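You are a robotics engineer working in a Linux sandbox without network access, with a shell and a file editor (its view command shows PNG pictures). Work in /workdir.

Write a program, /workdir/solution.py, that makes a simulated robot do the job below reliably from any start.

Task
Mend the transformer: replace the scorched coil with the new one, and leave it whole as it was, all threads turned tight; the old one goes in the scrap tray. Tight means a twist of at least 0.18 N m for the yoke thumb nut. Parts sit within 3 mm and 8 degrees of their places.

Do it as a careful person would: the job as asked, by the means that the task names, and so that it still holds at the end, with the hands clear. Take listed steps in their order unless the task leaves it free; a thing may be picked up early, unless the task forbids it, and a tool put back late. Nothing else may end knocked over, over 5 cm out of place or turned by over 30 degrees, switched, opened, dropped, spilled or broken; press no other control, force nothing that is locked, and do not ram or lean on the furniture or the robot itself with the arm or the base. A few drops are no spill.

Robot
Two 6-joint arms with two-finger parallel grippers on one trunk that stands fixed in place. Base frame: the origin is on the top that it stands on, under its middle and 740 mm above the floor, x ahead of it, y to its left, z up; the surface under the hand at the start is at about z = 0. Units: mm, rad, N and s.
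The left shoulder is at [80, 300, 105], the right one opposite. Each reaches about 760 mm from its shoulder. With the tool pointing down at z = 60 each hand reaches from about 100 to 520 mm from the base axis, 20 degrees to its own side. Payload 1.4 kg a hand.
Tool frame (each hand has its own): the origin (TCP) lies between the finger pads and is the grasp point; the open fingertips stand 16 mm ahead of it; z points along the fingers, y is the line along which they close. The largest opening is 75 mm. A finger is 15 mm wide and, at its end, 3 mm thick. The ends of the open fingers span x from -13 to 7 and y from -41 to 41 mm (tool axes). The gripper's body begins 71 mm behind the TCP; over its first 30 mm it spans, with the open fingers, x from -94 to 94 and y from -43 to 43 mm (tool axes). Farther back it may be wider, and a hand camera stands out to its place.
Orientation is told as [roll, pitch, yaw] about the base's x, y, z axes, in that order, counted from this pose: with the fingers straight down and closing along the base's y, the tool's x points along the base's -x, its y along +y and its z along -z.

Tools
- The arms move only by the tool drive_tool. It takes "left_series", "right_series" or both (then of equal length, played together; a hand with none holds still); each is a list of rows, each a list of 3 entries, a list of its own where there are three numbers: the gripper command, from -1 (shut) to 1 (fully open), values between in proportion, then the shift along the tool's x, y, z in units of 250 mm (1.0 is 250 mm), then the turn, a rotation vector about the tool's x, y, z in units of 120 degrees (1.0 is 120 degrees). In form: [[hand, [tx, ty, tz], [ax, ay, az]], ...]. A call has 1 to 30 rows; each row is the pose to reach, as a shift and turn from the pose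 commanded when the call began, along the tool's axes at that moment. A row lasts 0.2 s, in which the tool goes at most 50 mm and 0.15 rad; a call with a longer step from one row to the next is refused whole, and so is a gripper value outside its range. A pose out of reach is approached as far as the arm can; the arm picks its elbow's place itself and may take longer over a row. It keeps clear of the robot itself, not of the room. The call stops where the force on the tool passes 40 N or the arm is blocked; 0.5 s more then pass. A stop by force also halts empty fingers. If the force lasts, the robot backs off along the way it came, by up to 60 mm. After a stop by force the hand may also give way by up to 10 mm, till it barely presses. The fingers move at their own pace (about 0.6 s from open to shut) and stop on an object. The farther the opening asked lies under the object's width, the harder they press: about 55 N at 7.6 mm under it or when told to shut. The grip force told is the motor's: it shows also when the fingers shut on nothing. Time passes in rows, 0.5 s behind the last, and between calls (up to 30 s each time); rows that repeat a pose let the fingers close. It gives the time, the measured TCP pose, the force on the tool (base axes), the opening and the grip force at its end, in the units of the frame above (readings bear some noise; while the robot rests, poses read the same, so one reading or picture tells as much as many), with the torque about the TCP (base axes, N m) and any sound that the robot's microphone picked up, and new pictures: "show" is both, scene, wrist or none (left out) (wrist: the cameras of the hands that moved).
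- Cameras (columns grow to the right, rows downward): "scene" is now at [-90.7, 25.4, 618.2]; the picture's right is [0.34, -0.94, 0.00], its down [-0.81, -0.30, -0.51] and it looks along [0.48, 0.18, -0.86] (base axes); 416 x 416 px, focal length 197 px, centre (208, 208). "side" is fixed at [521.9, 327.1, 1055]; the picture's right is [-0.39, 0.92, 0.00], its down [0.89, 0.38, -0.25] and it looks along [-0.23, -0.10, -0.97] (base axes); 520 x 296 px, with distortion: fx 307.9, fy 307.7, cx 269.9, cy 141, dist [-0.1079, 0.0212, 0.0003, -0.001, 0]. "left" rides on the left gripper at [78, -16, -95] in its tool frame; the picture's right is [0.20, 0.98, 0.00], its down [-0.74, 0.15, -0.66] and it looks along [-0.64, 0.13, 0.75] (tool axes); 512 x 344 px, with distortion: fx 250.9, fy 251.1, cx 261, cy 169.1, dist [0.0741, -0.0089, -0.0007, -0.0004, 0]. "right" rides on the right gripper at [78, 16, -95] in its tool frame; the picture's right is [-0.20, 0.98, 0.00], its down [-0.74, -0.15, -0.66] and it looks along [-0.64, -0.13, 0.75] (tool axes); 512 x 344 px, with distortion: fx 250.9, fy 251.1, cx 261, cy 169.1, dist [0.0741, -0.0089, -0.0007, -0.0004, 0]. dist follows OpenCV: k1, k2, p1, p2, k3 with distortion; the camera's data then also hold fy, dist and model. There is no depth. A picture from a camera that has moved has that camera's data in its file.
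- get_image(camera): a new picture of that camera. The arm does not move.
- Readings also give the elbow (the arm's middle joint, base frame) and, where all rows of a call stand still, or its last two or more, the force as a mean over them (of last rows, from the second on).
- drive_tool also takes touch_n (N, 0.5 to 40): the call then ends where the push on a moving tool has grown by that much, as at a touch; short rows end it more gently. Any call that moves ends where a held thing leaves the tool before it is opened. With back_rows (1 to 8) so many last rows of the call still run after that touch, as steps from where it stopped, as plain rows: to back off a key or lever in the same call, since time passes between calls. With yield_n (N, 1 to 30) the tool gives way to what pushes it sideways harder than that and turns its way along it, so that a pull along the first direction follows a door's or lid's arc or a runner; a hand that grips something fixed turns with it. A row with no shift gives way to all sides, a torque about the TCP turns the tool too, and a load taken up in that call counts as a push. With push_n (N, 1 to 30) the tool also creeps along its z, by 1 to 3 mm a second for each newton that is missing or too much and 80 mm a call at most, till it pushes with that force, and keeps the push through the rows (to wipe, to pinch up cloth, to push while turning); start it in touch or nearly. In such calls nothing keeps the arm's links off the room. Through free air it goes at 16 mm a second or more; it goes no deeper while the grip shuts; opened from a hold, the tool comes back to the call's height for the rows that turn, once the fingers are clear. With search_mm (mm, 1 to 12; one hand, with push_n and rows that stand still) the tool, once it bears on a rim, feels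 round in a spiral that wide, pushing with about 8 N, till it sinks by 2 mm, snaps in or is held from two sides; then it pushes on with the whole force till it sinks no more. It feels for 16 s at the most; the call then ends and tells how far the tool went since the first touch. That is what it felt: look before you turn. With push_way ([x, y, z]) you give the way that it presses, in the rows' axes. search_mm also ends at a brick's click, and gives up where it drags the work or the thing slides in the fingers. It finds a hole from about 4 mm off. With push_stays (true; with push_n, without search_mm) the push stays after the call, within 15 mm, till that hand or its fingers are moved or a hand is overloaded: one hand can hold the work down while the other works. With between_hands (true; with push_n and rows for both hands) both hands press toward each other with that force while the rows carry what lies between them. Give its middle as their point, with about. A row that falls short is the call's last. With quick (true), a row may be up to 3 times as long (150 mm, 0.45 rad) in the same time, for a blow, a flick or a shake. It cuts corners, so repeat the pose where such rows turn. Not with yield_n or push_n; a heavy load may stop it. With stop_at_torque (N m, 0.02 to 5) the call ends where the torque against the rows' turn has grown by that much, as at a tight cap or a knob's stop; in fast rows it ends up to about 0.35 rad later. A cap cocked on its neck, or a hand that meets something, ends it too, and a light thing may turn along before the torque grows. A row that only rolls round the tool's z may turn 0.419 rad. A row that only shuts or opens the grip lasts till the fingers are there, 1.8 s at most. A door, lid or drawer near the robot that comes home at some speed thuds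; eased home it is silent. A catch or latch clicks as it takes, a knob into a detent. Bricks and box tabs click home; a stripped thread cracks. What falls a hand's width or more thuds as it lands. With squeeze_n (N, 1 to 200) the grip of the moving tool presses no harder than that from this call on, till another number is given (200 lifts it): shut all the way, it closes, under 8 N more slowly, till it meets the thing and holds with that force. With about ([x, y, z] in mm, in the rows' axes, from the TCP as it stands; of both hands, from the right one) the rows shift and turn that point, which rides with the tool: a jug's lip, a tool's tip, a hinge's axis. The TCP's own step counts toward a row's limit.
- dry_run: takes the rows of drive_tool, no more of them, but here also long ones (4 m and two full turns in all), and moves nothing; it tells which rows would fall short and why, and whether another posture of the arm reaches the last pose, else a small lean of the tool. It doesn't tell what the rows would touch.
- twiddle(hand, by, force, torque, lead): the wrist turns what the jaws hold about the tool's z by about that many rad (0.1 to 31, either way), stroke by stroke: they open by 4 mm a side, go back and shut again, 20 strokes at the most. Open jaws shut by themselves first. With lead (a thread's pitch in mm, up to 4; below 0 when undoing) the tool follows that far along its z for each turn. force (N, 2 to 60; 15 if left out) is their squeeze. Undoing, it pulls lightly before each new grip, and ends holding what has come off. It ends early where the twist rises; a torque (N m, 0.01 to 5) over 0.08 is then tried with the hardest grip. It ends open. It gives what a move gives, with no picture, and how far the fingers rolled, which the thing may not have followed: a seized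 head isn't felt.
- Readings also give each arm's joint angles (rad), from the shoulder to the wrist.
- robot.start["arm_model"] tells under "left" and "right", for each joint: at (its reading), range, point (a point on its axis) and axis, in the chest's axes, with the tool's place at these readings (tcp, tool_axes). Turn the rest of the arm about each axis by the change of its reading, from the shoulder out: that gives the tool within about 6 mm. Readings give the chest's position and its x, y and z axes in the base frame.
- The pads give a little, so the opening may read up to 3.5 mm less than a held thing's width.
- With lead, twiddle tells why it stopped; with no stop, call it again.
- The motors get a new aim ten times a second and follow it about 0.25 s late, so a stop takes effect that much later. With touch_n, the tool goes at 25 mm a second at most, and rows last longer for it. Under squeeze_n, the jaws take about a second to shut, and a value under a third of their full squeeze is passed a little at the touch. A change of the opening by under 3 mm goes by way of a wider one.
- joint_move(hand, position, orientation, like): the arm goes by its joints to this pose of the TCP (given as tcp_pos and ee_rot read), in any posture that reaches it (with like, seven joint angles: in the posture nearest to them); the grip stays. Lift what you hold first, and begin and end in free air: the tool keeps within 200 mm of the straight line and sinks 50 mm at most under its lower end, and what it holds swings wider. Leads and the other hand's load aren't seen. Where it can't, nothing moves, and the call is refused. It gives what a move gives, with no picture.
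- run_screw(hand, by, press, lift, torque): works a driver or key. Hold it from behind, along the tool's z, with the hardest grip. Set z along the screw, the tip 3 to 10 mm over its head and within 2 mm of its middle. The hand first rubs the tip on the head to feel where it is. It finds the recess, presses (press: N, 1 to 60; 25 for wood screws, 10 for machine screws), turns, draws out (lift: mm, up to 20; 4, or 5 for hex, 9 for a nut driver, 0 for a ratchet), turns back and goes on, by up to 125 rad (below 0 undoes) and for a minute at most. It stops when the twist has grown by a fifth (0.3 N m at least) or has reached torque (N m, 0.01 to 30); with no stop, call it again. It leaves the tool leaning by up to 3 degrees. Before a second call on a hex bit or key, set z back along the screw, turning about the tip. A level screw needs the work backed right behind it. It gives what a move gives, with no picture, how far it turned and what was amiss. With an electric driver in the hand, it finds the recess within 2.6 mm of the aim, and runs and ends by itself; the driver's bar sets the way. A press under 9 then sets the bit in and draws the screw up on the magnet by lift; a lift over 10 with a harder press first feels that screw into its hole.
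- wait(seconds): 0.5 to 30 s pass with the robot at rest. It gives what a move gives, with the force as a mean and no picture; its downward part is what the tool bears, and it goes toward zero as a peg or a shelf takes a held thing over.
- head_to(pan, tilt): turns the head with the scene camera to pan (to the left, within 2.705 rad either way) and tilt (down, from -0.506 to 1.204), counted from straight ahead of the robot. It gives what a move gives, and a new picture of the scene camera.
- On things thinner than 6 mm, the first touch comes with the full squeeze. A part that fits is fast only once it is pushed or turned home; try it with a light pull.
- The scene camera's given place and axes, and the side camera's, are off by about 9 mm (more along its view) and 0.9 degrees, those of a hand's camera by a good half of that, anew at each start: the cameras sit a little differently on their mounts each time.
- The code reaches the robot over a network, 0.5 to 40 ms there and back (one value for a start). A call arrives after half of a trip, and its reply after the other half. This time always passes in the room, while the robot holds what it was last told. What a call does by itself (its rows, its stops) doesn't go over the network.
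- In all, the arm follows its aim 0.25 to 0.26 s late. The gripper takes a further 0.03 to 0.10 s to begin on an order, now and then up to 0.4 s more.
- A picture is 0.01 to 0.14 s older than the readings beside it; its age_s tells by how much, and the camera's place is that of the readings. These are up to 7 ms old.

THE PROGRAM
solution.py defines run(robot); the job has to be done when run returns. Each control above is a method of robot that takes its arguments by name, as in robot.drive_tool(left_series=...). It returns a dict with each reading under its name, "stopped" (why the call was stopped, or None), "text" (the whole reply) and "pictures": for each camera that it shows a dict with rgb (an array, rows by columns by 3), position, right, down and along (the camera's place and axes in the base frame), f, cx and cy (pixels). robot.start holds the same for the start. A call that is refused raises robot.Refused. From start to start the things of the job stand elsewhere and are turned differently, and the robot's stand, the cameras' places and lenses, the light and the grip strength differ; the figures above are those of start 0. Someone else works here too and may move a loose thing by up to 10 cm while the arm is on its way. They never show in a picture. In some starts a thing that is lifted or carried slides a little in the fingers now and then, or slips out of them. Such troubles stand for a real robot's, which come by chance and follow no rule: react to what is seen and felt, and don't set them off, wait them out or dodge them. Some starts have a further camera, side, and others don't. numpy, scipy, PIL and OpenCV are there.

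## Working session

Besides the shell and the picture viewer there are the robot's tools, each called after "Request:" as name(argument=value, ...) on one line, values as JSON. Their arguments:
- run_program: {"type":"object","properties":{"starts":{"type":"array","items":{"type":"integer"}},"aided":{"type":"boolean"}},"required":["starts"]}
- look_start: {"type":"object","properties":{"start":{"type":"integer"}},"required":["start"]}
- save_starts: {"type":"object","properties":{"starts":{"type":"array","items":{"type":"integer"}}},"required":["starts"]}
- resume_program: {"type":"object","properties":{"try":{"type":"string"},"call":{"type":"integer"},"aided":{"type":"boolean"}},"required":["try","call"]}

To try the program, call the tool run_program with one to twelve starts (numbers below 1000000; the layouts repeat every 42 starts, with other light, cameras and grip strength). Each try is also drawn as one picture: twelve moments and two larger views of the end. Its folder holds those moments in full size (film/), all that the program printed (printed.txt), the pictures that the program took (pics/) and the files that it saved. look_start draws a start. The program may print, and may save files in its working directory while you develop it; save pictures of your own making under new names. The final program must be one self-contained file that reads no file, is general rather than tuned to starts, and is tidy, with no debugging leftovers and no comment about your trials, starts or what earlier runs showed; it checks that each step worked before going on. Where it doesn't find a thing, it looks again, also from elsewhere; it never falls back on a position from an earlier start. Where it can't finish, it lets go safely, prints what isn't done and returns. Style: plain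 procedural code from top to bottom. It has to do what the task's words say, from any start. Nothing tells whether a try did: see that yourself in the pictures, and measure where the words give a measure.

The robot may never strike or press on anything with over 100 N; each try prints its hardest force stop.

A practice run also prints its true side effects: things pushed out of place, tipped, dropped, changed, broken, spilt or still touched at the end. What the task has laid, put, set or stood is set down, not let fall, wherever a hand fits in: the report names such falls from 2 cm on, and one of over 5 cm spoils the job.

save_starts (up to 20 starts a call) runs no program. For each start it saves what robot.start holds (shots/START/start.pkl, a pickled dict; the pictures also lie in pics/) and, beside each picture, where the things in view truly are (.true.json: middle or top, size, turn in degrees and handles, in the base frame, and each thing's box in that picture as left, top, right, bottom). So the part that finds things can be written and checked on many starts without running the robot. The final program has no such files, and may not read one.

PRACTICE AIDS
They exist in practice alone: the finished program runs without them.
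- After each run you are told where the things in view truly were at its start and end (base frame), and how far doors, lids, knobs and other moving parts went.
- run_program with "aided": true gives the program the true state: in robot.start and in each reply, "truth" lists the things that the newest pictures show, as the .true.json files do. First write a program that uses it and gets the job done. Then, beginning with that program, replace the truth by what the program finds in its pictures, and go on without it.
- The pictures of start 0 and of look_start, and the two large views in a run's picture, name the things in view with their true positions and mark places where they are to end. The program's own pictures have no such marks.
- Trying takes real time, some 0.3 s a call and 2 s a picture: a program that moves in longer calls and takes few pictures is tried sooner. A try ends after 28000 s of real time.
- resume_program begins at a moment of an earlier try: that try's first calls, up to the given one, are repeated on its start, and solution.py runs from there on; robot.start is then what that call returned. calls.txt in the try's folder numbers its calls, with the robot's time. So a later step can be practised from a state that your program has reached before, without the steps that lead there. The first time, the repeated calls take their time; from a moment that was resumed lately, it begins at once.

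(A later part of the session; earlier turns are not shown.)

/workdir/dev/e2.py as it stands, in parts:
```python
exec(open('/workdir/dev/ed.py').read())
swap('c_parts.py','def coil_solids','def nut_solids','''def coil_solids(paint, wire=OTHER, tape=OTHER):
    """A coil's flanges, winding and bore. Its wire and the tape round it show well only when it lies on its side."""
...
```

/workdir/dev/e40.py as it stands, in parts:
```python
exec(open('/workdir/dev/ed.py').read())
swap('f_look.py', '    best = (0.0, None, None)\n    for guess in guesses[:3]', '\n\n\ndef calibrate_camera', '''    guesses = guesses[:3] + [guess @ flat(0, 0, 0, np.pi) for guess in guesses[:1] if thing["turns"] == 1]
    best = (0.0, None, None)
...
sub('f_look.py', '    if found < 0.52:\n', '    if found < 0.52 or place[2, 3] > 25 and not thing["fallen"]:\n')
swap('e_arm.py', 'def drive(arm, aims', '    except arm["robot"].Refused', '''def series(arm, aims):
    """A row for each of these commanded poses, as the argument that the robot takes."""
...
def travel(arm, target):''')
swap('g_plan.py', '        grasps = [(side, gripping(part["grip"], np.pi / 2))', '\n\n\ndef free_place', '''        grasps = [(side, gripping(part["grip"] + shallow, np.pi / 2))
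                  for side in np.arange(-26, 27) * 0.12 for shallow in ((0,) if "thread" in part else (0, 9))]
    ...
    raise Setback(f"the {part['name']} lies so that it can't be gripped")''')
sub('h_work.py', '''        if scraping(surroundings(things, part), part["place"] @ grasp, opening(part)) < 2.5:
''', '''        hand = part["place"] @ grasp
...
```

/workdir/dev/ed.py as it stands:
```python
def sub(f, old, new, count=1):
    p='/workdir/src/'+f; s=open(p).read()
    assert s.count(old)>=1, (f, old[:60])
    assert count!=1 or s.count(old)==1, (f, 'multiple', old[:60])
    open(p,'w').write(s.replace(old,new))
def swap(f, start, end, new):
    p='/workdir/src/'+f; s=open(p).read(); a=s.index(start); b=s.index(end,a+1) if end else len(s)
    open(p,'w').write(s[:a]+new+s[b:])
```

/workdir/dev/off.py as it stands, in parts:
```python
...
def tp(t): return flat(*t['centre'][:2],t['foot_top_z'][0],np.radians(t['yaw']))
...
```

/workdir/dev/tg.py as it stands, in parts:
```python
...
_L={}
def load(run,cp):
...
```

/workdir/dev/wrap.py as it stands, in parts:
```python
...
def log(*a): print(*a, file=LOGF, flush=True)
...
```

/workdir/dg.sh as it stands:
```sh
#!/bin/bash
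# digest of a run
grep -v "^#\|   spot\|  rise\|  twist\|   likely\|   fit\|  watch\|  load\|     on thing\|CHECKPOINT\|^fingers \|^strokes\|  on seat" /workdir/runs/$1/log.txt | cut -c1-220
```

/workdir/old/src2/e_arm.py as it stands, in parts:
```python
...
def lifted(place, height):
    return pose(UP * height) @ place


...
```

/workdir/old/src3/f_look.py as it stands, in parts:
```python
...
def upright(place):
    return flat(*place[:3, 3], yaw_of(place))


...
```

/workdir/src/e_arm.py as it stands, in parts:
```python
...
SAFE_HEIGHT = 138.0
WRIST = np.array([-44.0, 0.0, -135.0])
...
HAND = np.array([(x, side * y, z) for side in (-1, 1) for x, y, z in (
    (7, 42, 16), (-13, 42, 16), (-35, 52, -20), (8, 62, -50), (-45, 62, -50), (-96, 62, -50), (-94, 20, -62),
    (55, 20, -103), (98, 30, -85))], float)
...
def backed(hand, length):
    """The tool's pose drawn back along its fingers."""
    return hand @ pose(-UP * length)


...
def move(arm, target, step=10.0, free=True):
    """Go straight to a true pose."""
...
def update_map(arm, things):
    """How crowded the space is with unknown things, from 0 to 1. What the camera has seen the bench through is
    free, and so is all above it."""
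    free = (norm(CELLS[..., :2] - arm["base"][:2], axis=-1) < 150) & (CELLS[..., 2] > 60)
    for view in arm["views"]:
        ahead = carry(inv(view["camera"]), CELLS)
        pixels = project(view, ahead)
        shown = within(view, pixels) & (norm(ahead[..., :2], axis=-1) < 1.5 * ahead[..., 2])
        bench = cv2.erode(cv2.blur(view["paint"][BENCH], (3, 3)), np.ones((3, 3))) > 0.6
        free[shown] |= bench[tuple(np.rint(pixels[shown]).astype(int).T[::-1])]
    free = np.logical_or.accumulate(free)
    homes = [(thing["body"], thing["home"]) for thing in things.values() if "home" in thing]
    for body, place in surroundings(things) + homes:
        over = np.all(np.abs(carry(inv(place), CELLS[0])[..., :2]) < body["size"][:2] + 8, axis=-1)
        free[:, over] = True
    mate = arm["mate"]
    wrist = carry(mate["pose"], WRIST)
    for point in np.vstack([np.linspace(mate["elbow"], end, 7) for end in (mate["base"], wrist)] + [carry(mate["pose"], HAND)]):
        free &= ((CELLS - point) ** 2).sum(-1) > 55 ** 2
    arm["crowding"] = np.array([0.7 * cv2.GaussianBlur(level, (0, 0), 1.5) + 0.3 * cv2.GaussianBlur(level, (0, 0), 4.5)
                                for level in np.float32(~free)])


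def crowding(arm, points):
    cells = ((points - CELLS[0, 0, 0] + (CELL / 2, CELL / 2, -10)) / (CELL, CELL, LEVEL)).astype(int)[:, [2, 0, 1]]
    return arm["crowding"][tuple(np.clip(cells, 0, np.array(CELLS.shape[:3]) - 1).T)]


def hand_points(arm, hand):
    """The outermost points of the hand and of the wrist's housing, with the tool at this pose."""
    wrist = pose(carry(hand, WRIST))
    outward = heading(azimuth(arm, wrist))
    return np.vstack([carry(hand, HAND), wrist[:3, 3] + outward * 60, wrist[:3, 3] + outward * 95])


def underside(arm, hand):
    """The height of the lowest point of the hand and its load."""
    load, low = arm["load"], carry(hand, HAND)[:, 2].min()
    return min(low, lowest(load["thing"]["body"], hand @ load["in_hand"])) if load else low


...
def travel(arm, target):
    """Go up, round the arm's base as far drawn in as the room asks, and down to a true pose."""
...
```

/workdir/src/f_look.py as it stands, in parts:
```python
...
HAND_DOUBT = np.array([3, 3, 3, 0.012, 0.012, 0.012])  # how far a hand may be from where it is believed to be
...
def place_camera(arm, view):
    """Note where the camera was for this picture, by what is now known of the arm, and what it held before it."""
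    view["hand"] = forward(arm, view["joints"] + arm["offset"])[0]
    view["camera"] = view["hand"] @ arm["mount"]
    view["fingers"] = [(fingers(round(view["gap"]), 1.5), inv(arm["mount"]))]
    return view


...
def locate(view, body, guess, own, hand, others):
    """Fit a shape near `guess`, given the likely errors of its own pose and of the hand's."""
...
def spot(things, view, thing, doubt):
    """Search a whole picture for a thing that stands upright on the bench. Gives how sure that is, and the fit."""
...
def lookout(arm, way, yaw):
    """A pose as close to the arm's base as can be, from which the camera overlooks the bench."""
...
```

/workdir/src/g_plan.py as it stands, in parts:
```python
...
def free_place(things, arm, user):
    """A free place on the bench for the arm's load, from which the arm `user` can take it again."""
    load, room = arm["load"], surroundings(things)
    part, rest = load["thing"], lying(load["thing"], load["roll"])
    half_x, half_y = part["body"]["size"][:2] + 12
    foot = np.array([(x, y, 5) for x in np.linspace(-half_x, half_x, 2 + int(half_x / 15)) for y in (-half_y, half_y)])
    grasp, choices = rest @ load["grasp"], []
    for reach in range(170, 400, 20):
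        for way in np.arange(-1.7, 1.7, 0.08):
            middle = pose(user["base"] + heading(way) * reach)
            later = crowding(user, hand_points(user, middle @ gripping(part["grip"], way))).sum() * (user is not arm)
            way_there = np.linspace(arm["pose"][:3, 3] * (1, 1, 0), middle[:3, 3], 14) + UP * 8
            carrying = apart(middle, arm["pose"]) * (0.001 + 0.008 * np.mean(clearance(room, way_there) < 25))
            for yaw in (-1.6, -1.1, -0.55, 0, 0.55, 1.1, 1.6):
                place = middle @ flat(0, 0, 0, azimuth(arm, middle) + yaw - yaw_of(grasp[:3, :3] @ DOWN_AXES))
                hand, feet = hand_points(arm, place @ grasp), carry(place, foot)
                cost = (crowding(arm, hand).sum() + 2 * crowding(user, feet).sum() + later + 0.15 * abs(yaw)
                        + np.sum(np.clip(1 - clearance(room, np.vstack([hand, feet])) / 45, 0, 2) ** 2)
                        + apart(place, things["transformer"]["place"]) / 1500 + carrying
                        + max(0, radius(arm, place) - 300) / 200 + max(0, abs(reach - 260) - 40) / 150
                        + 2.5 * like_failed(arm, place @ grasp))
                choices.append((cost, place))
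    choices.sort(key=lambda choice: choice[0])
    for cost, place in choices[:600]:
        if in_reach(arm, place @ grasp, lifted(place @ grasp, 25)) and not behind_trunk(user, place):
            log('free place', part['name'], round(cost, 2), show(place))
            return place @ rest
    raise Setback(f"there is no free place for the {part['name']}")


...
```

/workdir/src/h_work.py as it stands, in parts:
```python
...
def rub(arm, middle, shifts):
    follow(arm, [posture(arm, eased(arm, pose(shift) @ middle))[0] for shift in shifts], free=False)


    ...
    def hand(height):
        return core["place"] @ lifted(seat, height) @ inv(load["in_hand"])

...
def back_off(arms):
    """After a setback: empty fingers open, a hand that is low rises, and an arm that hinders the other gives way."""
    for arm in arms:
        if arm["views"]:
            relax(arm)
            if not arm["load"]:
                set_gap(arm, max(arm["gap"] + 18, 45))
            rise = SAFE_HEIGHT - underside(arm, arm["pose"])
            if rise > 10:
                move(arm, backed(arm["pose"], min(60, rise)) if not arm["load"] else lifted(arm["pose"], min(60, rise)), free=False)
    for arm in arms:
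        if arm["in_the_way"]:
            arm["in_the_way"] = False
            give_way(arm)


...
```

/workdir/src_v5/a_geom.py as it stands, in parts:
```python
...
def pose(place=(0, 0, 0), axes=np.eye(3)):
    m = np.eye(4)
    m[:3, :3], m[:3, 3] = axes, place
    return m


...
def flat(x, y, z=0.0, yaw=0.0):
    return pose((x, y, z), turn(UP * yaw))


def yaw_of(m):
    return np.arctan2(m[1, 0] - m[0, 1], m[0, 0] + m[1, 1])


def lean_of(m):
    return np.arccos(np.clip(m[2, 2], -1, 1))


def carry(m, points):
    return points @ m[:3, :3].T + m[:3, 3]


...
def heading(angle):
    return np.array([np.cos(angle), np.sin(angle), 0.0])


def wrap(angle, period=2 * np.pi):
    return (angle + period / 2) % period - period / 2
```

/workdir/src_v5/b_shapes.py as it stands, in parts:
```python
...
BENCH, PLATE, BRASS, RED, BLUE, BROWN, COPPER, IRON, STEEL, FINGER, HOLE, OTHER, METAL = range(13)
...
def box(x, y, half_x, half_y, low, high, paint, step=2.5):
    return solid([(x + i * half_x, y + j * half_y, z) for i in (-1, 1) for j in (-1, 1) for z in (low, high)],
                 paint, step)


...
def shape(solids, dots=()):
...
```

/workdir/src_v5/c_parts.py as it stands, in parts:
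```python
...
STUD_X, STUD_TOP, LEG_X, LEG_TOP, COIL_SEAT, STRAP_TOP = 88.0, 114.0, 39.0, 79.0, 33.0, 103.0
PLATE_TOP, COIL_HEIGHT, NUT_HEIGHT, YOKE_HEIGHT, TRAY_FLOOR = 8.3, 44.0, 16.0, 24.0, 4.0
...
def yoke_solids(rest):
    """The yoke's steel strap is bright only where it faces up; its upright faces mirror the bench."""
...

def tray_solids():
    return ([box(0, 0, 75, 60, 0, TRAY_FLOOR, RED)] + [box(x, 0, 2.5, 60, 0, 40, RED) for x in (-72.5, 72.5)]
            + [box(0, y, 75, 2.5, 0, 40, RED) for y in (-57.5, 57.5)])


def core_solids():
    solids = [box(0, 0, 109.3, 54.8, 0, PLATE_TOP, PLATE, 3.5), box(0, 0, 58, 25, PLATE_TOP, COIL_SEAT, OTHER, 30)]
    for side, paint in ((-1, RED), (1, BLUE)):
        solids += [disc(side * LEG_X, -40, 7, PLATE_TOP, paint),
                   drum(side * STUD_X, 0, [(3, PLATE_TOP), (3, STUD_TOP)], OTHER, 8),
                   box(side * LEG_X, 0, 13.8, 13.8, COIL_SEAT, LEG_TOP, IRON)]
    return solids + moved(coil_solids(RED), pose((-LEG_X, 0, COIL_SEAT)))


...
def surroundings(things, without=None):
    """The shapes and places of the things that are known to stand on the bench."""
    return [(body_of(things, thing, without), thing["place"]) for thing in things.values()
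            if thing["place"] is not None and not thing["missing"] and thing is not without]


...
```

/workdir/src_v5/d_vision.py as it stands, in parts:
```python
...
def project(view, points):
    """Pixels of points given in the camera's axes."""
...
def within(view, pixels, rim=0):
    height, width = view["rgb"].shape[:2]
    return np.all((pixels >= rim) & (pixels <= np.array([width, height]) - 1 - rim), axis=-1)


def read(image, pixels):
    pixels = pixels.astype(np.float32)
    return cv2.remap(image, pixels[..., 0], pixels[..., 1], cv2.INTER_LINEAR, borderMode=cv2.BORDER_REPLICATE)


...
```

```bash
cd /workdir && ./dg.sh 038_start63 | cut -c1-200 | head -120
```

```text
STEP bring ('new coil', 'transformer')
grasp new coil bench 16.75 yaw -1.57 tilt 0.4
   dry (-8.8 -111.1 37.4 | yaw -16.4 lean 22.9) right hand would fall short: row 23 (row 23: the arm would meet the robot's body; short by 17.0 mm and 0.0 rad; no clear posture reaches the last pose
   dry (7.6 -115.9 39.6 | yaw 163.6 lean 48.1) right hand would fall short: row 24 (row 24: the arm would meet the robot's body; short by 3.0 mm and 0.0 rad; no clear posture reaches the last pose 
   dry (1.2 -114.0 33.6 | yaw 163.6 lean 48.1) right hand would fall short: row 23 (row 23: the arm would meet the robot's body; short by 17.0 mm and 0.017 rad; no clear posture reaches the last po
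   dry (1.4 -114.1 44.6 | yaw -16.4 lean 27.5) right hand would fall short: row 23 (row 23: the arm would meet the robot's body; short by 7.0 mm and 0.0 rad; no clear posture reaches the last pose 
   dry (-4.1 -112.5 37.3 | yaw -16.4 lean 20.6) right hand would fall short: row 23 (row 23: the arm would meet the robot's body; short by 17.0 mm and 0.0 rad; no clear posture reaches the last pose
   dry (-1.0 -113.4 45.8 | yaw -16.4 lean 20.6) right hand would fall short: row 23 (row 23: the arm would meet the robot's body; short by 7.0 mm and 0.0 rad; no clear posture reaches the last pose 
   dry (5.8 -115.4 41.5 | yaw 163.6 lean 41.3) right hand would fall short: row 21 (row 21: the arm would meet the robot's body; short by 6.0 mm and 0.0 rad; no clear posture reaches the last pose 
   dry (0.1 -113.7 34.8 | yaw 163.6 lean 41.3) right hand would fall short: row 21 (row 21: the arm would meet the robot's body; short by 17.0 mm and 0.017 rad; no clear posture reaches the last po
   dry (-5.6 -112.0 37.8 | yaw -16.4 lean 13.8) right hand would fall short: row 23 (row 23: the arm would meet the robot's body; short by 17.0 mm and 0.0 rad; no clear posture reaches the last pose
   dry (-3.5 -112.6 46.6 | yaw -16.4 lean 13.8) right hand would fall short: row 23 (row 23: the arm would meet the robot's body; short by 7.0 mm and 0.0 rad; no clear posture reaches the last pose 
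   dry (-7.2 -111.6 38.1 | yaw -16.4 lean 6.9) right hand would fall short: row 23 (row 23: the arm would meet the robot's body; short by 17.0 mm and 0.0 rad; no clear posture reaches the last pose
   dry (-6.1 -111.9 47.1 | yaw -16.4 lean 6.9) right hand would fall short: row 23 (row 23: the arm would meet the robot's body; short by 7.0 mm and 0.0 rad; no clear posture reaches the last pose 
   dry (-8.8 -111.1 38.2 | yaw -16.4 lean 0.0) right hand would fall short: row 23 (row 23: the arm would meet the robot's body; short by 17.0 mm and 0.0 rad; no clear posture reaches the last pose
   dry (-8.8 -111.1 47.2 | yaw -16.4 lean 0.0) right hand would fall short: row 23 (row 23: the arm would meet the robot's body; short by 7.0 mm and 0.0 rad; no clear posture reaches the last pose 
   dry (3.7 -114.7 43.2 | yaw 163.6 lean 34.4) right hand would fall short: row 19 (row 19: the arm would meet the robot's body; short by 8.0 mm and 0.0 rad; no clear posture reaches the last pose 
   dry (-1.2 -113.3 35.8 | yaw 163.6 lean 34.4) right hand would fall short: row 19 (row 19: the arm would meet the robot's body; short by 20.0 mm and 0.017 rad; no clear posture reaches the last po
   dry (9.3 -116.4 37.4 | yaw 163.6 lean 55.0) every row is in reach
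rescue new coil 31.05 lean 0.0 -> -0.04 hand (9.3 -116.4 37.4 | yaw 163.6 lean 55.0) scraping 0.6
free place new coil 4.08 (166.5 9.1 0.0 | yaw 12.5 lean 0.0)
set down new coil (165.9 10.2 1.4 | yaw 12.9 lean 1.6) 0.2
unravel far new coil 0.63 (207.3 21.0 1.8 | yaw 102.7 lean 0.7)
unravel near new coil 0.64 (207.8 21.1 1.6 | yaw -77.2 lean 0.8)
   dry (206.0 28.8 35.2 | yaw -77.2 lean 34.4) every row is in reach
rescue new coil 0.97 lean 0.0 -> 0.0 hand (206.0 28.8 35.2 | yaw -77.2 lean 34.4) scraping 0.0
free place new coil 1.14 (166.5 9.1 0.0 | yaw -159.9 lean 0.0)
set down new coil (165.0 12.0 2.4 | yaw -159.9 lean 0.3) 2.3
unravel far new coil 0.64 (165.2 14.4 1.9 | yaw 110.4 lean 0.5)
unravel near new coil 0.63 (164.4 14.3 1.7 | yaw 20.3 lean 0.5)
grasp new coil transformer 2.34 yaw -1.57 tilt 0.2
```

```bash
cd /workdir && cat dev/mv.py; python3 dev/mv.py 038_start63 2>&1 | tail; cat > dev/q2.py <<'E'
import pickle,glob,re,numpy as np
for d in sorted(glob.glob('/workdir/runs/0[23][0-9]_*')):
    try: lines=open(d+'/log.txt').read().split('\n'); L={l['n']:l for l in pickle.load(open(d+'/log.pkl','rb'))}
    except Exception: continue
    n=0; hand=None; main=None
    for line in lines:
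        if line.startswith('#'): w=line.split(); n=int(w[0][1:]); hand=w[2]
        if line.startswith('set down'):
            name=' '.join(line.split('(')[0].split()[2:]); p=np.array([float(x) for x in line.split('(')[1].split()[:2]])
            if name=='first nut' and main is None: main=hand
            if name=='new coil':
                keys=[k for k in L if k<=n]
                tr=[t['centre'] for t in L[keys[-1]]['r'].get('truth',[]) if t['name']=='new coil' and 'centre' in t] if keys else []
                if tr: print(d[-12:],hand,main,p,tr,'err',(np.array(tr[0][:2])-p).round())
E
python3 dev/q2.py
```

```text
import pickle,sys,numpy as np
for run in sys.argv[1:]:
    L=pickle.load(open(f'/workdir/runs/{run}/log.pkl','rb')); last={}
    for l in L:
        seen={}
        for t in l['r'].get('truth',[]):
            if 'centre' in t and t['name'] in ('leaflet','marker pen','scrap tray','transformer core'):
                c=np.array(t['centre']); n=t['name']
                if n in last and np.abs(c-last[n][0]).max()>1.5: print(run,n,last[n][0],'->',c,'between calls',last[n][1],l['n'])
                last[n]=(c,l['n'])
038_start63 leaflet [427. -34. 133.] -> [428. -37. 133.] between calls 197 198
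s/020_start7 right left [186.9 -48.6] [[196.0, -55.0, 22.0]] err [ 9. -6.]
/025_start11 right right [ 382.9 -359.4] [[370.0, -358.0, 22.0]] err [-13.   1.]
s/026_start9 left None [296.6 491.5] [[305.0, 491.0, 30.0]] err [ 8. -0.]
/031_start14 right left [159.2 -56.2] [[177.0, -65.0, 22.0]] err [18. -9.]
/035_start44 left left [380.6 240.5] [[387.0, 240.0, 23.0]] err [ 6. -0.]
/035_start47 right left [164.  -75.2] [[171.0, -76.0, 22.0]] err [ 7. -1.]
/035_start58 right None [158.7 -55.5] [[149.0, -56.0, 22.0]] err [-10.  -0.]
036_start109 right left [164.3 -75.1] [[156.0, -78.0, 22.0]] err [-8. -3.]
/036_start95 right right [ 402.7 -362.6] [[390.0, -361.0, 22.0]] err [-13.   2.]
/038_start63 right None [165.9  10.2] [[192.0, 15.0, 23.0]] err [26.  5.]
/038_start63 left None [165.  12.] [[149.0, 8.0, 22.0]] err [-16.  -4.]
```

```bash
cd /workdir && grep "^#" runs/038_start63/log.txt | sed -n 8,60p | cut -c1-170; python3 dev/mv.py 036_start63
```

```text
#165 dry_run right 23 {} t None p None None F None T None gap None None ["right hand would fall short: row 23 (row 23: the arm would meet the robot's body; short by 17.0 
#166 dry_run right 23 {} t None p None None F None T None gap None None ["right hand would fall short: row 23 (row 23: the arm would meet the robot's body; short by 7.0 m
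#167 dry_run right 21 {} t None p None None F None T None gap None None ["right hand would fall short: row 21 (row 21: the arm would meet the robot's body; short by 6.0 m
#168 dry_run right 21 {} t None p None None F None T None gap None None ["right hand would fall short: row 21 (row 21: the arm would meet the robot's body; short by 17.0 
#169 dry_run right 23 {} t None p None None F None T None gap None None ["right hand would fall short: row 23 (row 23: the arm would meet the robot's body; short by 17.0 
#170 dry_run right 23 {} t None p None None F None T None gap None None ["right hand would fall short: row 23 (row 23: the arm would meet the robot's body; short by 7.0 m
#171 dry_run right 23 {} t None p None None F None T None gap None None ["right hand would fall short: row 23 (row 23: the arm would meet the robot's body; short by 17.0 
#172 dry_run right 23 {} t None p None None F None T None gap None None ["right hand would fall short: row 23 (row 23: the arm would meet the robot's body; short by 7.0 m
#173 dry_run right 23 {} t None p None None F None T None gap None None ["right hand would fall short: row 23 (row 23: the arm would meet the robot's body; short by 17.0 
#174 dry_run right 23 {} t None p None None F None T None gap None None ["right hand would fall short: row 23 (row 23: the arm would meet the robot's body; short by 7.0 m
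#175 dry_run right 19 {} t None p None None F None T None gap None None ["right hand would fall short: row 19 (row 19: the arm would meet the robot's body; short by 8.0 m
#176 dry_run right 19 {} t None p None None F None T None gap None None ["right hand would fall short: row 19 (row 19: the arm would meet the robot's body; short by 20.0 
#177 dry_run right 25 {} t None p None None F None T None gap None None ['every row is in reach']
#178 drive_tool right 7 {'show': 'none'} t 373.9 p [60.8, -111.3, 158.5] [0.023, -0.103, 1.543] F [-0.7, -1.5, -1.9] T [0.01, 0.06, 0.01] gap 72.1 0.0 []
#179 drive_tool right 1 {'show': 'wrist'} t 374.7 p [60.8, -111.3, 158.6] [0.023, -0.103, 1.543] F [-0.7, -1.2, -1.5] T [0.03, 0.02, 0.03] gap 72.1 0.0 []
#180 drive_tool right 17 {'show': 'none'} t 379.0 p [75.3, -127.8, 77.6] [0.12, -0.927, 2.614] F [-2.5, 1.3, 0.3] T [-0.22, 0.05, -0.12] gap 72.1 0.1 []
#181 drive_tool right 1 {'show': 'wrist'} t 379.7 p [75.3, -127.9, 77.6] [0.12, -0.927, 2.614] F [-3.0, 1.5, 0.4] T [-0.17, 0.05, -0.15] gap 72.1 0.1 []
#182 drive_tool right 5 {'show': 'none'} t 381.5 p [52.3, -113.3, 65.5] [-0.1, -0.943, 2.875] F [0.0, 2.4, 0.6] T [-0.32, 0.09, -0.21] gap 72.1 0.2 []
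#183 drive_tool right 1 {'show': 'wrist'} t 382.3 p [52.3, -113.3, 65.5] [-0.1, -0.943, 2.875] F [0.4, 2.4, -0.5] T [-0.33, 0.06, -0.24] gap 72.1 0.1 []
#184 drive_tool right 6 {'show': 'none'} t 384.3 p [19.0, -97.6, 46.7] [-0.224, -0.943, 3.039] F [1.9, 2.4, -0.1] T [-0.03, -0.09, -0.02] gap 72.1 0.0 []
#185 drive_tool right 1 {'show': 'wrist'} t 385.0 p [19.0, -97.6, 46.6] [-0.224, -0.943, 3.039] F [2.3, 1.5, 1.5] T [-0.07, -0.08, 0.02] gap 72.1 0.0 []
#186 drive_tool right 3 {'show': 'none'} t 386.5 p [18.5, -98.5, 42.8] [-0.201, -0.953, 3.021] F [-1.0, -0.4, 0.3] T [-0.02, -0.05, 0.01] gap 72.1 0.1 []
#187 drive_tool right 1 {'show': 'none'} t 388.0 p [18.4, -98.6, 42.9] [-0.199, -0.955, 3.018] F [-0.3, -0.3, -0.6] T [-0.02, -0.1, 0.0] gap 49.7 55.9 []
#188 drive_tool right 3 {'show': 'none'} t 389.1 p [19.7, -98.4, 47.1] [-0.208, -0.944, 3.021] F [0.4, 0.7, -4.2] T [0.1, -0.05, -0.05] gap 49.7 55.6 []
#189 drive_tool right 16 {'show': 'none'} t 393.4 p [79.6, -126.0, 79.1] [0.098, -0.915, 2.632] F [-3.3, 0.7, -3.1] T [-0.12, 0.05, -0.2] gap 49.7 55.7 []
#190 drive_tool right 26 {'show': 'none'} t 400.5 p [179.5, -0.0, 190.7] [-0.129, -0.971, 1.902] F [0.1, -0.1, -0.7] T [-0.05, -0.03, -0.04] gap 49.7 56.8 []
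#191 drive_tool right 1 {'show': 'wrist'} t 401.2 p [179.5, -0.0, 190.6] [-0.129, -0.971, 1.902] F [-0.8, -0.6, -1.9] T [0.0, -0.07, -0.02] gap 49.7 55.6 []
#192 drive_tool right 7 {'show': 'none'} t 403.7 p [177.5, 6.4, 111.1] [-0.106, -0.98, 1.881] F [1.0, -0.1, -1.0] T [-0.06, -0.05, -0.07] gap 49.7 56.1 []
#193 drive_tool right 5 {'show': 'none'} t 405.2 p [180.2, 7.3, 74.2] [-0.148, -0.988, 1.918] F [-0.7, 0.5, -0.8] T [-0.09, 0.0, -0.04] gap 49.7 56.0 []
#194 drive_tool right 6 {'show': 'none'} t 407.0 p [181.2, 11.9, 58.9] [-0.152, -1.016, 1.934] F [0.7, -0.5, 2.7] T [-0.1, 0.11, -0.01] gap 49.7 55.9 []
#195 drive_tool right 1 {'show': 'none'} t 407.7 p [180.7, 12.1, 59.2] [-0.156, -1.016, 1.939] F [-0.1, -1.2, 0.1] T [-0.02, 0.04, -0.09] gap 49.7 56.4 []
#196 drive_tool right 1 {'show': 'none'} t 408.7 p [180.8, 12.1, 59.2] [-0.159, -1.014, 1.943] F [0.5, 0.1, 0.4] T [-0.06, 0.05, -0.08] gap 59.7 0.0 []
#197 drive_tool right 5 {'show': 'none'} t 410.2 p [188.2, -15.9, 78.4] [-0.188, -1.004, 1.979] F [-0.1, 1.0, -1.7] T [-0.02, -0.02, -0.03] gap 59.7 0.1 []
#198 drive_tool right 30 {'show': 'none'} t 416.9 p [224.2, -296.4, 174.8] [0.018, -0.269, 0.012] F [0.5, 0.7, 0.6] T [-0.02, 0.04, 0.03] gap 59.7 0.0 []
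#199 drive_tool right 1 {'show': 'none'} t 417.7 p [224.2, -296.4, 174.8] [0.018, -0.269, 0.012] F [1.1, 0.8, 0.8] T [0.02, 0.01, 0.03] gap 59.7 0.0 []
#200 drive_tool left 14 {'show': 'none'} t 421.4 p [139.4, 68.1, 166.4] [-0.045, -0.005, -1.299] F [-1.1, 2.2, -0.9] T [-0.01, -0.04, 0.07] gap 74.8 0.1 []
#201 drive_tool left 1 {'show': 'wrist'} t 422.1 p [139.4, 68.1, 166.4] [-0.045, -0.005, -1.299] F [-1.1, 1.9, -0.3] T [0.01, -0.01, 0.03] gap 74.8 0.1 []
#202 drive_tool left 16 {'show': 'none'} t 426.2 p [104.9, 28.0, 165.8] [-0.024, 0.052, -0.157] F [-0.1, 3.1, -1.2] T [0.0, 0.0, -0.01] gap 74.8 0.1 []
#203 drive_tool left 1 {'show': 'wrist'} t 427.0 p [104.9, 28.0, 165.8] [-0.024, 0.052, -0.157] F [-0.8, 2.9, -0.8] T [0.0, 0.01, 0.0] gap 74.8 0.0 []
#204 drive_tool left 29 {'show': 'none'} t 433.7 p [198.2, 45.6, 159.3] [-0.012, -0.037, -2.625] F [-1.5, 1.5, -1.6] T [0.01, 0.01, 0.07] gap 74.8 0.0 []
#205 drive_tool left 1 {'show': 'wrist'} t 434.5 p [198.2, 45.5, 159.3] [-0.012, -0.037, -2.625] F [-1.1, 2.6, -2.5] T [0.02, -0.05, 0.07] gap 74.8 0.1 []
#206 drive_tool left 23 {'show': 'none'} t 447.1 p [160.9, 69.2, 166.4] [-0.049, 0.017, -0.934] F [-2.3, 2.6, -1.2] T [0.0, 0.03, -0.02] gap 74.8 0.0 []
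#207 drive_tool left 1 {'show': 'wrist'} t 447.9 p [160.9, 69.2, 166.5] [-0.049, 0.016, -0.932] F [-1.7, 2.3, -2.0] T [0.02, 0.0, 0.03] gap 74.8 0.2 []
#208 drive_tool left 16 {'show': 'none'} t 452.0 p [146.2, 28.1, 165.3] [-0.028, 0.047, 0.012] F [-0.8, 3.8, -2.3] T [-0.05, -0.01, -0.03] gap 74.8 0.1 []
#209 drive_tool left 1 {'show': 'wrist'} t 452.7 p [146.2, 28.1, 165.4] [-0.028, 0.047, 0.012] F [-1.1, 3.3, -2.4] T [-0.01, -0.02, 0.03] gap 74.8 0.1 []
#210 drive_tool left 27 {'show': 'none'} t 459.0 p [228.4, 66.2, 161.1] [-0.023, -0.032, -2.318] F [-2.1, 3.1, -1.9] T [0.01, -0.04, 0.05] gap 74.8 0.1 []
#211 drive_tool left 1 {'show': 'wrist'} t 459.7 p [228.4, 66.1, 161.1] [-0.023, -0.032, -2.318] F [-1.6, 1.8, -2.4] T [0.04, 0.0, 0.04] gap 74.8 0.0 []
#212 dry_run left 15 {} t None p None None F None T None gap None None ['every row is in reach']
#213 drive_tool left 21 {'show': 'none'} t 473.2 p [182.5, 74.1, 149.1] [-0.072, -0.555, -1.335] F [0.7, -1.7, 1.7] T [0.03, -0.01, 0.04] gap 71.8 0.1 []
#214 drive_tool left 1 {'show': 'wrist'} t 474.0 p [182.5, 74.1, 149.0] [-0.072, -0.555, -1.335] F [0.3, -2.4, 2.2] T [0.04, 0.03, 0.04] gap 71.8 0.2 []
#215 drive_tool left 8 {'show': 'none'} t 476.4 p [182.0, 72.5, 86.3] [-0.073, -0.555, -1.332] F [-0.3, -0.8, 1.9] T [0.03, -0.02, -0.03] gap 71.8 0.0 []
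#216 drive_tool left 1 {'show': 'wrist'} t 477.1 p [182.0, 72.5, 86.3] [-0.073, -0.553, -1.332] F [0.1, -0.2, 1.0] T [0.05, 0.01, -0.01] gap 71.8 0.0 []
#217 drive_tool left 4 {'show': 'none'} t 478.8 p [186.3, 57.1, 61.3] [-0.068, -0.558, -1.342] F [0.2, 0.6, 1.2] T [0.04, -0.01, -0.01] gap 71.8 0.1 []
036_start63 leaflet [426. -32. 133.] -> [427. -34. 133.] between calls 33 34
036_start63 leaflet [427. -33. 133.] -> [429. -38. 133.] between calls 232 233
```

```bash
cd /workdir && python3 - <<'E'
exec(open('/workdir/dev/ed.py').read())
sub('g_plan.py','part["body"]["size"][:2] + 12\n','part["body"]["size"][:2] + (12 if user is arm else 30)\n')
E
cat > dev/q3.py <<'E'
exec(open('/workdir/dev/tg.py').read())
import re
runs=sorted(glob.glob('/workdir/runs/03[156]_*'))[int(sys.argv[1])::2]
for d in runs:
    run=os.path.basename(d)
    cps=sorted(int(re.findall(r'cp_(\d+)',f)[0]) for f in glob.glob(d+'/cp_*.pkl'))
    if not cps: continue
    things,arms,L=load(run,cps[0]); arm=arms[0]
    tr={t['name']:t for t in L[1]['r']['truth'] if 'centre' in t}
    off=things['transformer']['place'][:2,3]-np.array(tr['transformer core']['centre'][:2])
    for name,tn in (('tray','scrap tray'),('new coil','new coil')):
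        old=things[name]['place']; things[name]['place']=None
        s=[spot(things,place_camera(arm,v),things[name],2) for v in arm['views'][:8]]
        things[name]['place']=old
        b=max(s,key=lambda x:x[0]); t=tr.get(tn)
        err=None if b[1] is None or t is None else ((b[1][:2,3]-t['centre'][:2]-off).round(), round(b[1][2,3]), round(np.degrees(wrap(yaw_of(b[1])-np.radians(t['yaw']),2*np.pi/things[name]['turns']))))
        print(run,name,np.array([x[0] for x in s]),err,flush=True)
    _L.clear()
E
(python3 dev/q3.py 0 > dev/q3a.txt 2>&1 & python3 dev/q3.py 1 > dev/q3b.txt 2>&1; wait); cat dev/q3a.txt dev/q3b.txt
```

```text
031_start0 tray [0.79 0.84 0.   0.   0.   0.   0.   0.08] (array([11.,  8.]), -9, 0)
031_start0 new coil [0.   0.   0.07 0.82 0.69 0.79 0.   0.1 ] (array([ 4., -4.]), 0, 0)
031_start17 tray [0.   0.08 0.   0.   0.84 0.08 0.09 0.  ] (array([ 3., 11.]), -3, 1)
031_start17 new coil [0.72 0.8  0.73 0.05 0.   0.01 0.1  0.74] (array([-0., -1.]), 0, 0)
035_start44 tray [0.19 0.85 0.   0.   0.09 0.   0.   0.05] (array([6., 8.]), -8, 1)
035_start44 new coil [0.   0.   0.   0.05 0.   0.6  0.   0.65] (array([2., 4.]), 0, 1)
035_start54 tray [0.83 0.78 0.71 0.   0.1  0.   0.63 0.11] (array([-4.,  8.]), -4, 1)
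035_start54 new coil [0.   0.77 0.   0.   0.62 0.73 0.79 0.56] (array([8., 4.]), -4, 2)
035_start63 tray [0.85 0.83 0.83 0.   0.   0.67 0.08 0.  ] (array([3., 7.]), -6, 1)
035_start63 new coil [0.   0.   0.07 0.04 0.   0.08 0.05 0.1 ] (array([201., 284.]), -7, -15)
036_start109 tray [0.   0.88 0.86 0.   0.   0.   0.08 0.  ] (array([2., 5.]), -8, 0)
036_start109 new coil [0.   0.   0.05 0.71 0.75 0.74 0.11 0.06] (array([ 2., -3.]), 2, 0)
036_start125 tray [0.84 0.   0.12 0.   0.   0.09 0.   0.  ] (array([-3., 12.]), -9, 2)
036_start125 new coil [0.   0.   0.65 0.71 0.7  0.69 0.72 0.72] (array([4., 1.]), 0, 3)
036_start93 tray [0.68 0.84 0.88 0.8  0.   0.64 0.44 0.12] (array([5., 8.]), -6, 2)
036_start93 new coil [0.   0.   0.04 0.72 0.73 0.   0.11 0.09] (array([ 5., -8.]), 2, 3)
031_start14 tray [0.   0.67 0.68 0.73 0.5  0.04 0.44 0.  ] (array([ 5., -0.]), -4, 1)
031_start14 new coil [0.   0.05 0.05 0.64 0.03 0.03 0.12 0.08] (array([ 4., -2.]), -2, -1)
031_start22 tray [0.83 0.8  0.   0.   0.   0.05 0.25 0.07] (array([1., 1.]), -1, 0)
031_start22 new coil [0.   0.06 0.73 0.77 0.77 0.72 0.05 0.06] (array([ 2., -6.]), 0, 0)
035_start47 tray [0.82 0.72 0.   0.02 0.1  0.   0.   0.  ] (array([-4.,  4.]), -6, 0)
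035_start47 new coil [0.   0.   0.04 0.66 0.16 0.74 0.03 0.11] (array([-6., -3.]), -2, -1)
035_start58 tray [0.75 0.   0.   0.   0.   0.05 0.07 0.1 ] (array([-1., 12.]), -9, 1)
035_start58 new coil [0.   0.   0.   0.7  0.7  0.72 0.1  0.  ] (array([ 4., -3.]), 0, 1)
035_start76 tray [0.78 0.88 0.63 0.   0.   0.04 0.   0.  ] (array([6., 7.]), -8, 1)
035_start76 new coil [0.   0.   0.   0.08 0.64 0.5  0.   0.72] (array([ 2., -0.]), -3, 0)
036_start104 tray [0.58 0.12 0.79 0.85 0.   0.   0.   0.05] (array([3., 2.]), -4, 2)
036_start104 new coil [0.   0.   0.   0.75 0.76 0.   0.05 0.67] (array([-2., -7.]), 2, 1)
036_start116 tray [0.62 0.   0.83 0.79 0.   0.   0.   0.  ] (array([ 9., -1.]), -4, -1)
036_start116 new coil [0.   0.   0.06 0.16 0.83 0.75 0.06 0.  ] (array([-1., -4.]), 2, -1)
036_start63 tray [0.82 0.85 0.83 0.03 0.   0.64 0.07 0.  ] (array([3., 5.]), -4, 0)
036_start63 new coil [0.   0.   0.08 0.09 0.   0.06 0.05 0.11] (array([210., 278.]), -6, 6)
036_start95 tray [0.   0.   0.   0.8  0.77 0.03 0.05 0.07] (array([6., 6.]), -4, -2)
036_start95 new coil [0.74 0.74 0.08 0.08 0.   0.75 0.06 0.41] (array([-3., -3.]), -2, -1)
```

```bash
cd /workdir && cat > dev/q4.py <<'E'
exec(open('/workdir/dev/tg.py').read())
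import re
def tray(a,b,h,cut):
    return shape([box(0,0,a,b-cut,0,TRAY_FLOOR,RED),box(0,0,a-cut,b,0,TRAY_FLOOR,RED)]+[box(s*(a-2),0,2,b-cut,0,h,RED) for s in(-1,1)]+[box(0,s*(b-2),a-cut,2,0,h,RED) for s in(-1,1)]) if cut else shape([box(0,0,a,b,0,TRAY_FLOOR,RED)]+[box(s*(a-2),0,2,b,0,h,RED) for s in(-1,1)]+[box(0,s*(b-2),a,2,0,h,RED) for s in(-1,1)])
V={'now':(75,60,40,0),'a':(74,59,39.5,0),'b':(73.5,58.5,39,0),'c':(74,59,38,0)}
res={k:[] for k in V}
for d in sorted(glob.glob('/workdir/runs/03[156]_*'))[::2]:
    run=os.path.basename(d)
    cps=sorted(int(re.findall(r'cp_(\d+)',f)[0]) for f in glob.glob(d+'/cp_*.pkl'))
    if not cps: continue
    things,arms,L=load(run,cps[0]); arm=arms[0]
    tr={t['name']:t for t in L[1]['r']['truth'] if 'centre' in t}
    if 'scrap tray' not in tr: continue
    true=things['transformer']['place']@inv(flat(*tr['transformer core']['centre'][:2],0,np.radians(tr['transformer core']['yaw'])))
    if abs(yaw_of(true))>1: true=true@flat(*tr['transformer core']['centre'][:2],0,np.pi)@inv(flat(*tr['transformer core']['centre'][:2]))
    true=true@tp(tr['scrap tray'])
    for v in arm['views'][:8]:
        place_camera(arm,v)
        for k,par in V.items():
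            body=tray(*par)
            if within(v,project(v,carry(inv(v['camera'])@true,body['edges'][:,:3]))).mean()<0.9: continue
            p,f,_=locate(v,body,true,np.r_[10,10,0,0,0,0.05],HAND_DOUBT*2,surroundings(things,things['tray']))
            if f>0.6: res[k].append([norm(p[:2,3]-true[:2,3]),p[2,3],f,np.degrees(lean_of(p))])
    _L.clear()
for k in V: r=np.array(res[k]); print(k,len(r),r.mean(0),r.std(0))
E
python3 dev/q4.py
```

```text
now 24 [ 8.33 -4.79  0.94  0.8 ] [3.03 3.97 0.06 0.42]
a 25 [ 5.43 -2.29  0.95  0.66] [2.01 2.83 0.05 0.38]
b 24 [ 3.97 -1.05  0.94  0.64] [1.84 2.33 0.06 0.33]
c 25 [ 4.38 -1.    0.92  0.6 ] [1.89 2.22 0.07 0.31]
```

```bash
cd /workdir && python3 - <<'E'
exec(open('/workdir/dev/ed.py').read())
swap('c_parts.py','def tray_solids():','\n\n\ndef core_solids','''def tray_solids():
    walls = [box(x, 0, 2, 58.5, 0, 39, RED) for x in (-71.5, 71.5)] + [box(0, y, 73.5, 2, 0, 39, RED) for y in (-56.5, 56.5)]
    return walls + [box(0, 0, 73.5, 58.5, 0, TRAY_FLOOR, RED)]''')
E
cat dev/clean.py; python3 dev/clean.py; wc solution.py; python3 dev/names.py | grep -v "unused local"
```

```text
import glob, re, ast
src = "".join(open(f).read() for f in sorted(glob.glob('/workdir/src/[a-h]_*.py')))
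out = []
for line in src.split('\n'):
    s = line.strip()
    if s.startswith(('log(', 'overlay(', 'save(', 'shown = [(body, place)]', 'shown.append(', 'if place is not None: overlay', 'if place is not None: [overlay')) or s.endswith('# dev'):
        continue
    out.append(line)
text = '\n'.join(out)
ast.parse(text)
assert not re.search(r'(?<![\w.])(log|overlay|save|show|six)\(', text), re.findall(r'.*(?<![\w.])(?:log|overlay|save|show|six)\(.*', text)
open('/workdir/solution.py', 'w').write(text)
print(len(out), 'lines;', [i + 1 for i, l in enumerate(out) if len(l) > 120])
1906 lines; [194, 199, 245, 804, 1097, 1196, 1396, 1684, 1845]
 1905 11998 92472 solution.py
unused top ['run']
```

```bash
cd /workdir && awk 'length>120{print NR": "$0}' solution.py
```

```text
194:              "upside down": [box(0, 0, 100, 11.9, low, low + 0.4, METAL), box(0, 0, 100, 11.9, low + 0.4, top, OTHER, 30)]}
199:     walls = [box(x, 0, 2, 58.5, 0, 39, RED) for x in (-71.5, 71.5)] + [box(0, y, 73.5, 2, 0, 39, RED) for y in (-56.5, 56.5)]
245: YOKE = {"solids": yoke_solids("upright"), "toppled": [shape(yoke_solids(rest)) for rest in ("on its side", "upside down")],
804:     for point in np.vstack([np.linspace(mate["elbow"], end, 7) for end in (mate["base"], wrist)] + [carry(mate["pose"], HAND)]):
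1097:     """For each way in which a part may rest, the pose in which it covers most of what the known things don't explain."""
1196:     asides = [aside for aside in (lookout(arm, way, way) for way in ways) if crowding(arm, hand_points(arm, aside)).sum() < 1]
1396:             cost += 2 * (1 + hand[2, 2]) + 4 * hand[2, 1] ** 2 + np.interp(abs(roll), (0.2, 0.8, 1.75, 2), (0, 4, 7, 13))
1684:     rub(arm, middle, [heading(start + phase / 4) * reach * np.sin(phase) for phase in np.linspace(0, 4 * np.pi, 29)[1:]])
1845:                 move(arm, backed(arm["pose"], min(60, rise)) if not arm["load"] else lifted(arm["pose"], min(60, rise)), free=False)
```

```bash
cd /workdir && cat > dev/e41.py <<'E'
exec(open('/workdir/dev/ed.py').read())
sub('c_parts.py','''             "upside down": [box(0, 0, 100, 11.9, low, low + 0.4, METAL), box(0, 0, 100, 11.9, low + 0.4, top, OTHER, 30)]}''',
'''             "upside down": [box(0, 0, 100, 11.9, low, low + 0.4, METAL),
                             box(0, 0, 100, 11.9, low + 0.4, top, OTHER, 30)]}''')
swap('c_parts.py','def tray_solids():','\n\n\ndef core_solids','''def tray_solids():
    return ([box(0, 0, 73.5, 58.5, 0, TRAY_FLOOR, RED)] + [box(x, 0, 2, 58.5, 0, 39, RED) for x in (-71.5, 71.5)]
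            + [box(0, y, 73.5, 2, 0, 39, RED) for y in (-56.5, 56.5)])''')
sub('c_parts.py','''YOKE = {"solids": yoke_solids("upright"), "toppled": [shape(yoke_solids(rest)) for rest in ("on its side", "upside down")],
        "dots": [(x, 0, YOKE_HEIGHT + 1) for x in (-30, 30)], "paints": [METAL], "mark": (0, 0, 20), "spot": 35,
        "turns": 2, "rests": (0, np.pi / 2, np.pi), "sway": 1, "width": 28, "grip": 21, "middle": 12,
        "seat": pose((0, 0, LEG_TOP)), "entry": STUD_TOP - STRAP_TOP + 4}''','''YOKE = {"solids": yoke_solids("upright"), "dots": [(x, 0, YOKE_HEIGHT + 1) for x in (-30, 30)], "paints": [METAL],
        "toppled": [shape(yoke_solids(rest)) for rest in ("on its side", "upside down")], "mark": (0, 0, 20),
        "spot": 35, "turns": 2, "rests": (0, np.pi / 2, np.pi), "sway": 1, "width": 28, "grip": 21, "middle": 12,
        "seat": pose((0, 0, LEG_TOP)), "entry": STUD_TOP - STRAP_TOP + 4}''')
sub('e_arm.py','''    wrist = carry(mate["pose"], WRIST)
    for point in np.vstack([np.linspace(mate["elbow"], end, 7) for end in (mate["base"], wrist)] + [carry(mate["pose"], HAND)]):
''','''    links = [np.linspace(mate["elbow"], end, 7) for end in (mate["base"], carry(mate["pose"], WRIST))]
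    for point in np.vstack(links + [carry(mate["pose"], HAND)]):
''')
sub('f_look.py','''"""For each way in which a part may rest, the pose in which it covers most of what the known things don't explain."""''','''"""For each way in which a part may rest, the pose that covers most of what the known things don't explain."""''')
sub('f_look.py','''    asides = [aside for aside in (lookout(arm, way, way) for way in ways) if crowding(arm, hand_points(arm, aside)).sum() < 1]
    travel(arm, asides[0] if asides else lookout(arm, 0, 0))''','''    asides = [lookout(arm, way, way) for way in ways]
    asides = [aside for aside in asides if crowding(arm, hand_points(arm, aside)).sum() < 1]
    travel(arm, asides[0] if asides else lookout(arm, 0, 0))''')
sub('g_plan.py','''            cost += 2 * (1 + hand[2, 2]) + 4 * hand[2, 1] ** 2 + np.interp(abs(roll), (0.2, 0.8, 1.75, 2), (0, 4, 7, 13))
            choices.append((cost + (part["turns"] == 4) * (upright[2, 3] - part["grip"]) / 4, place, grasp, roll))''','''            cost += 2 * (1 + hand[2, 2]) + 4 * hand[2, 1] ** 2 + np.interp(upright[2, 3], (36, 45), (0, 2))
            choices.append((cost + np.interp(abs(roll), (0.2, 0.8, 1.75, 2), (0, 4, 7, 13)), place, grasp, roll))''')
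sub('h_work.py','''    rub(arm, middle, [heading(start + phase / 4) * reach * np.sin(phase) for phase in np.linspace(0, 4 * np.pi, 29)[1:]])''','''    phases = np.linspace(0, 4 * np.pi, 29)[1:]
    rub(arm, middle, [heading(start + phase / 4) * reach * np.sin(phase) for phase in phases])''')
sub('h_work.py','''            rise = SAFE_HEIGHT - underside(arm, arm["pose"])
            if rise > 10:
                move(arm, backed(arm["pose"], min(60, rise)) if not arm["load"] else lifted(arm["pose"], min(60, rise)), free=False)''','''            rise = min(60, SAFE_HEIGHT - underside(arm, arm["pose"]))
            if rise > 10:
                move(arm, lifted(arm["pose"], rise) if arm["load"] else backed(arm["pose"], rise), free=False)''')
E
python3 dev/e41.py && python3 dev/clean.py; cat dev/lay.py | head -30
```

```text
1909 lines; []
import json,glob,pickle,numpy as np
def truth(s):
    th={}
    for f in glob.glob(f'/workdir/shots/{s}/pics/*.true.json'):
        for t in json.load(open(f))['things']:
            if 'centre' in t: th[(t['name'],tuple(t['centre']))]=t
    o={}
    for (n,c),t in sorted(th.items()): o.setdefault(n,[]).append(t)
    return o
ST=[s for s in range(42) if s!=23]
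if __name__=='__main__':
  for s in ST:
    t=truth(s); o='%2d '%s
    for h,b in(('L',np.array([60,300])),('R',np.array([60,-300]))):
        r=lambda x:int(np.linalg.norm(np.array(x['centre'][:2])-b))
        o+=h+' nuts %3d %3d yoke %3d old %3d new %3d tray %3d | '%(*[r(x) for x in t['yoke thumb nut']],r(t['core yoke'][0]),r(t['scorched coil'][0]),r(t['new coil'][0]),r(t['scrap tray'][0]))
    c=t['transformer core'][0]
    d=np.array(c['centre'][:2])-[60,300]
    print(o, 'yaw-rel L %d'%((c['yaw']-np.degrees(np.arctan2(d[1],d[0]))+180)%360-180))
```

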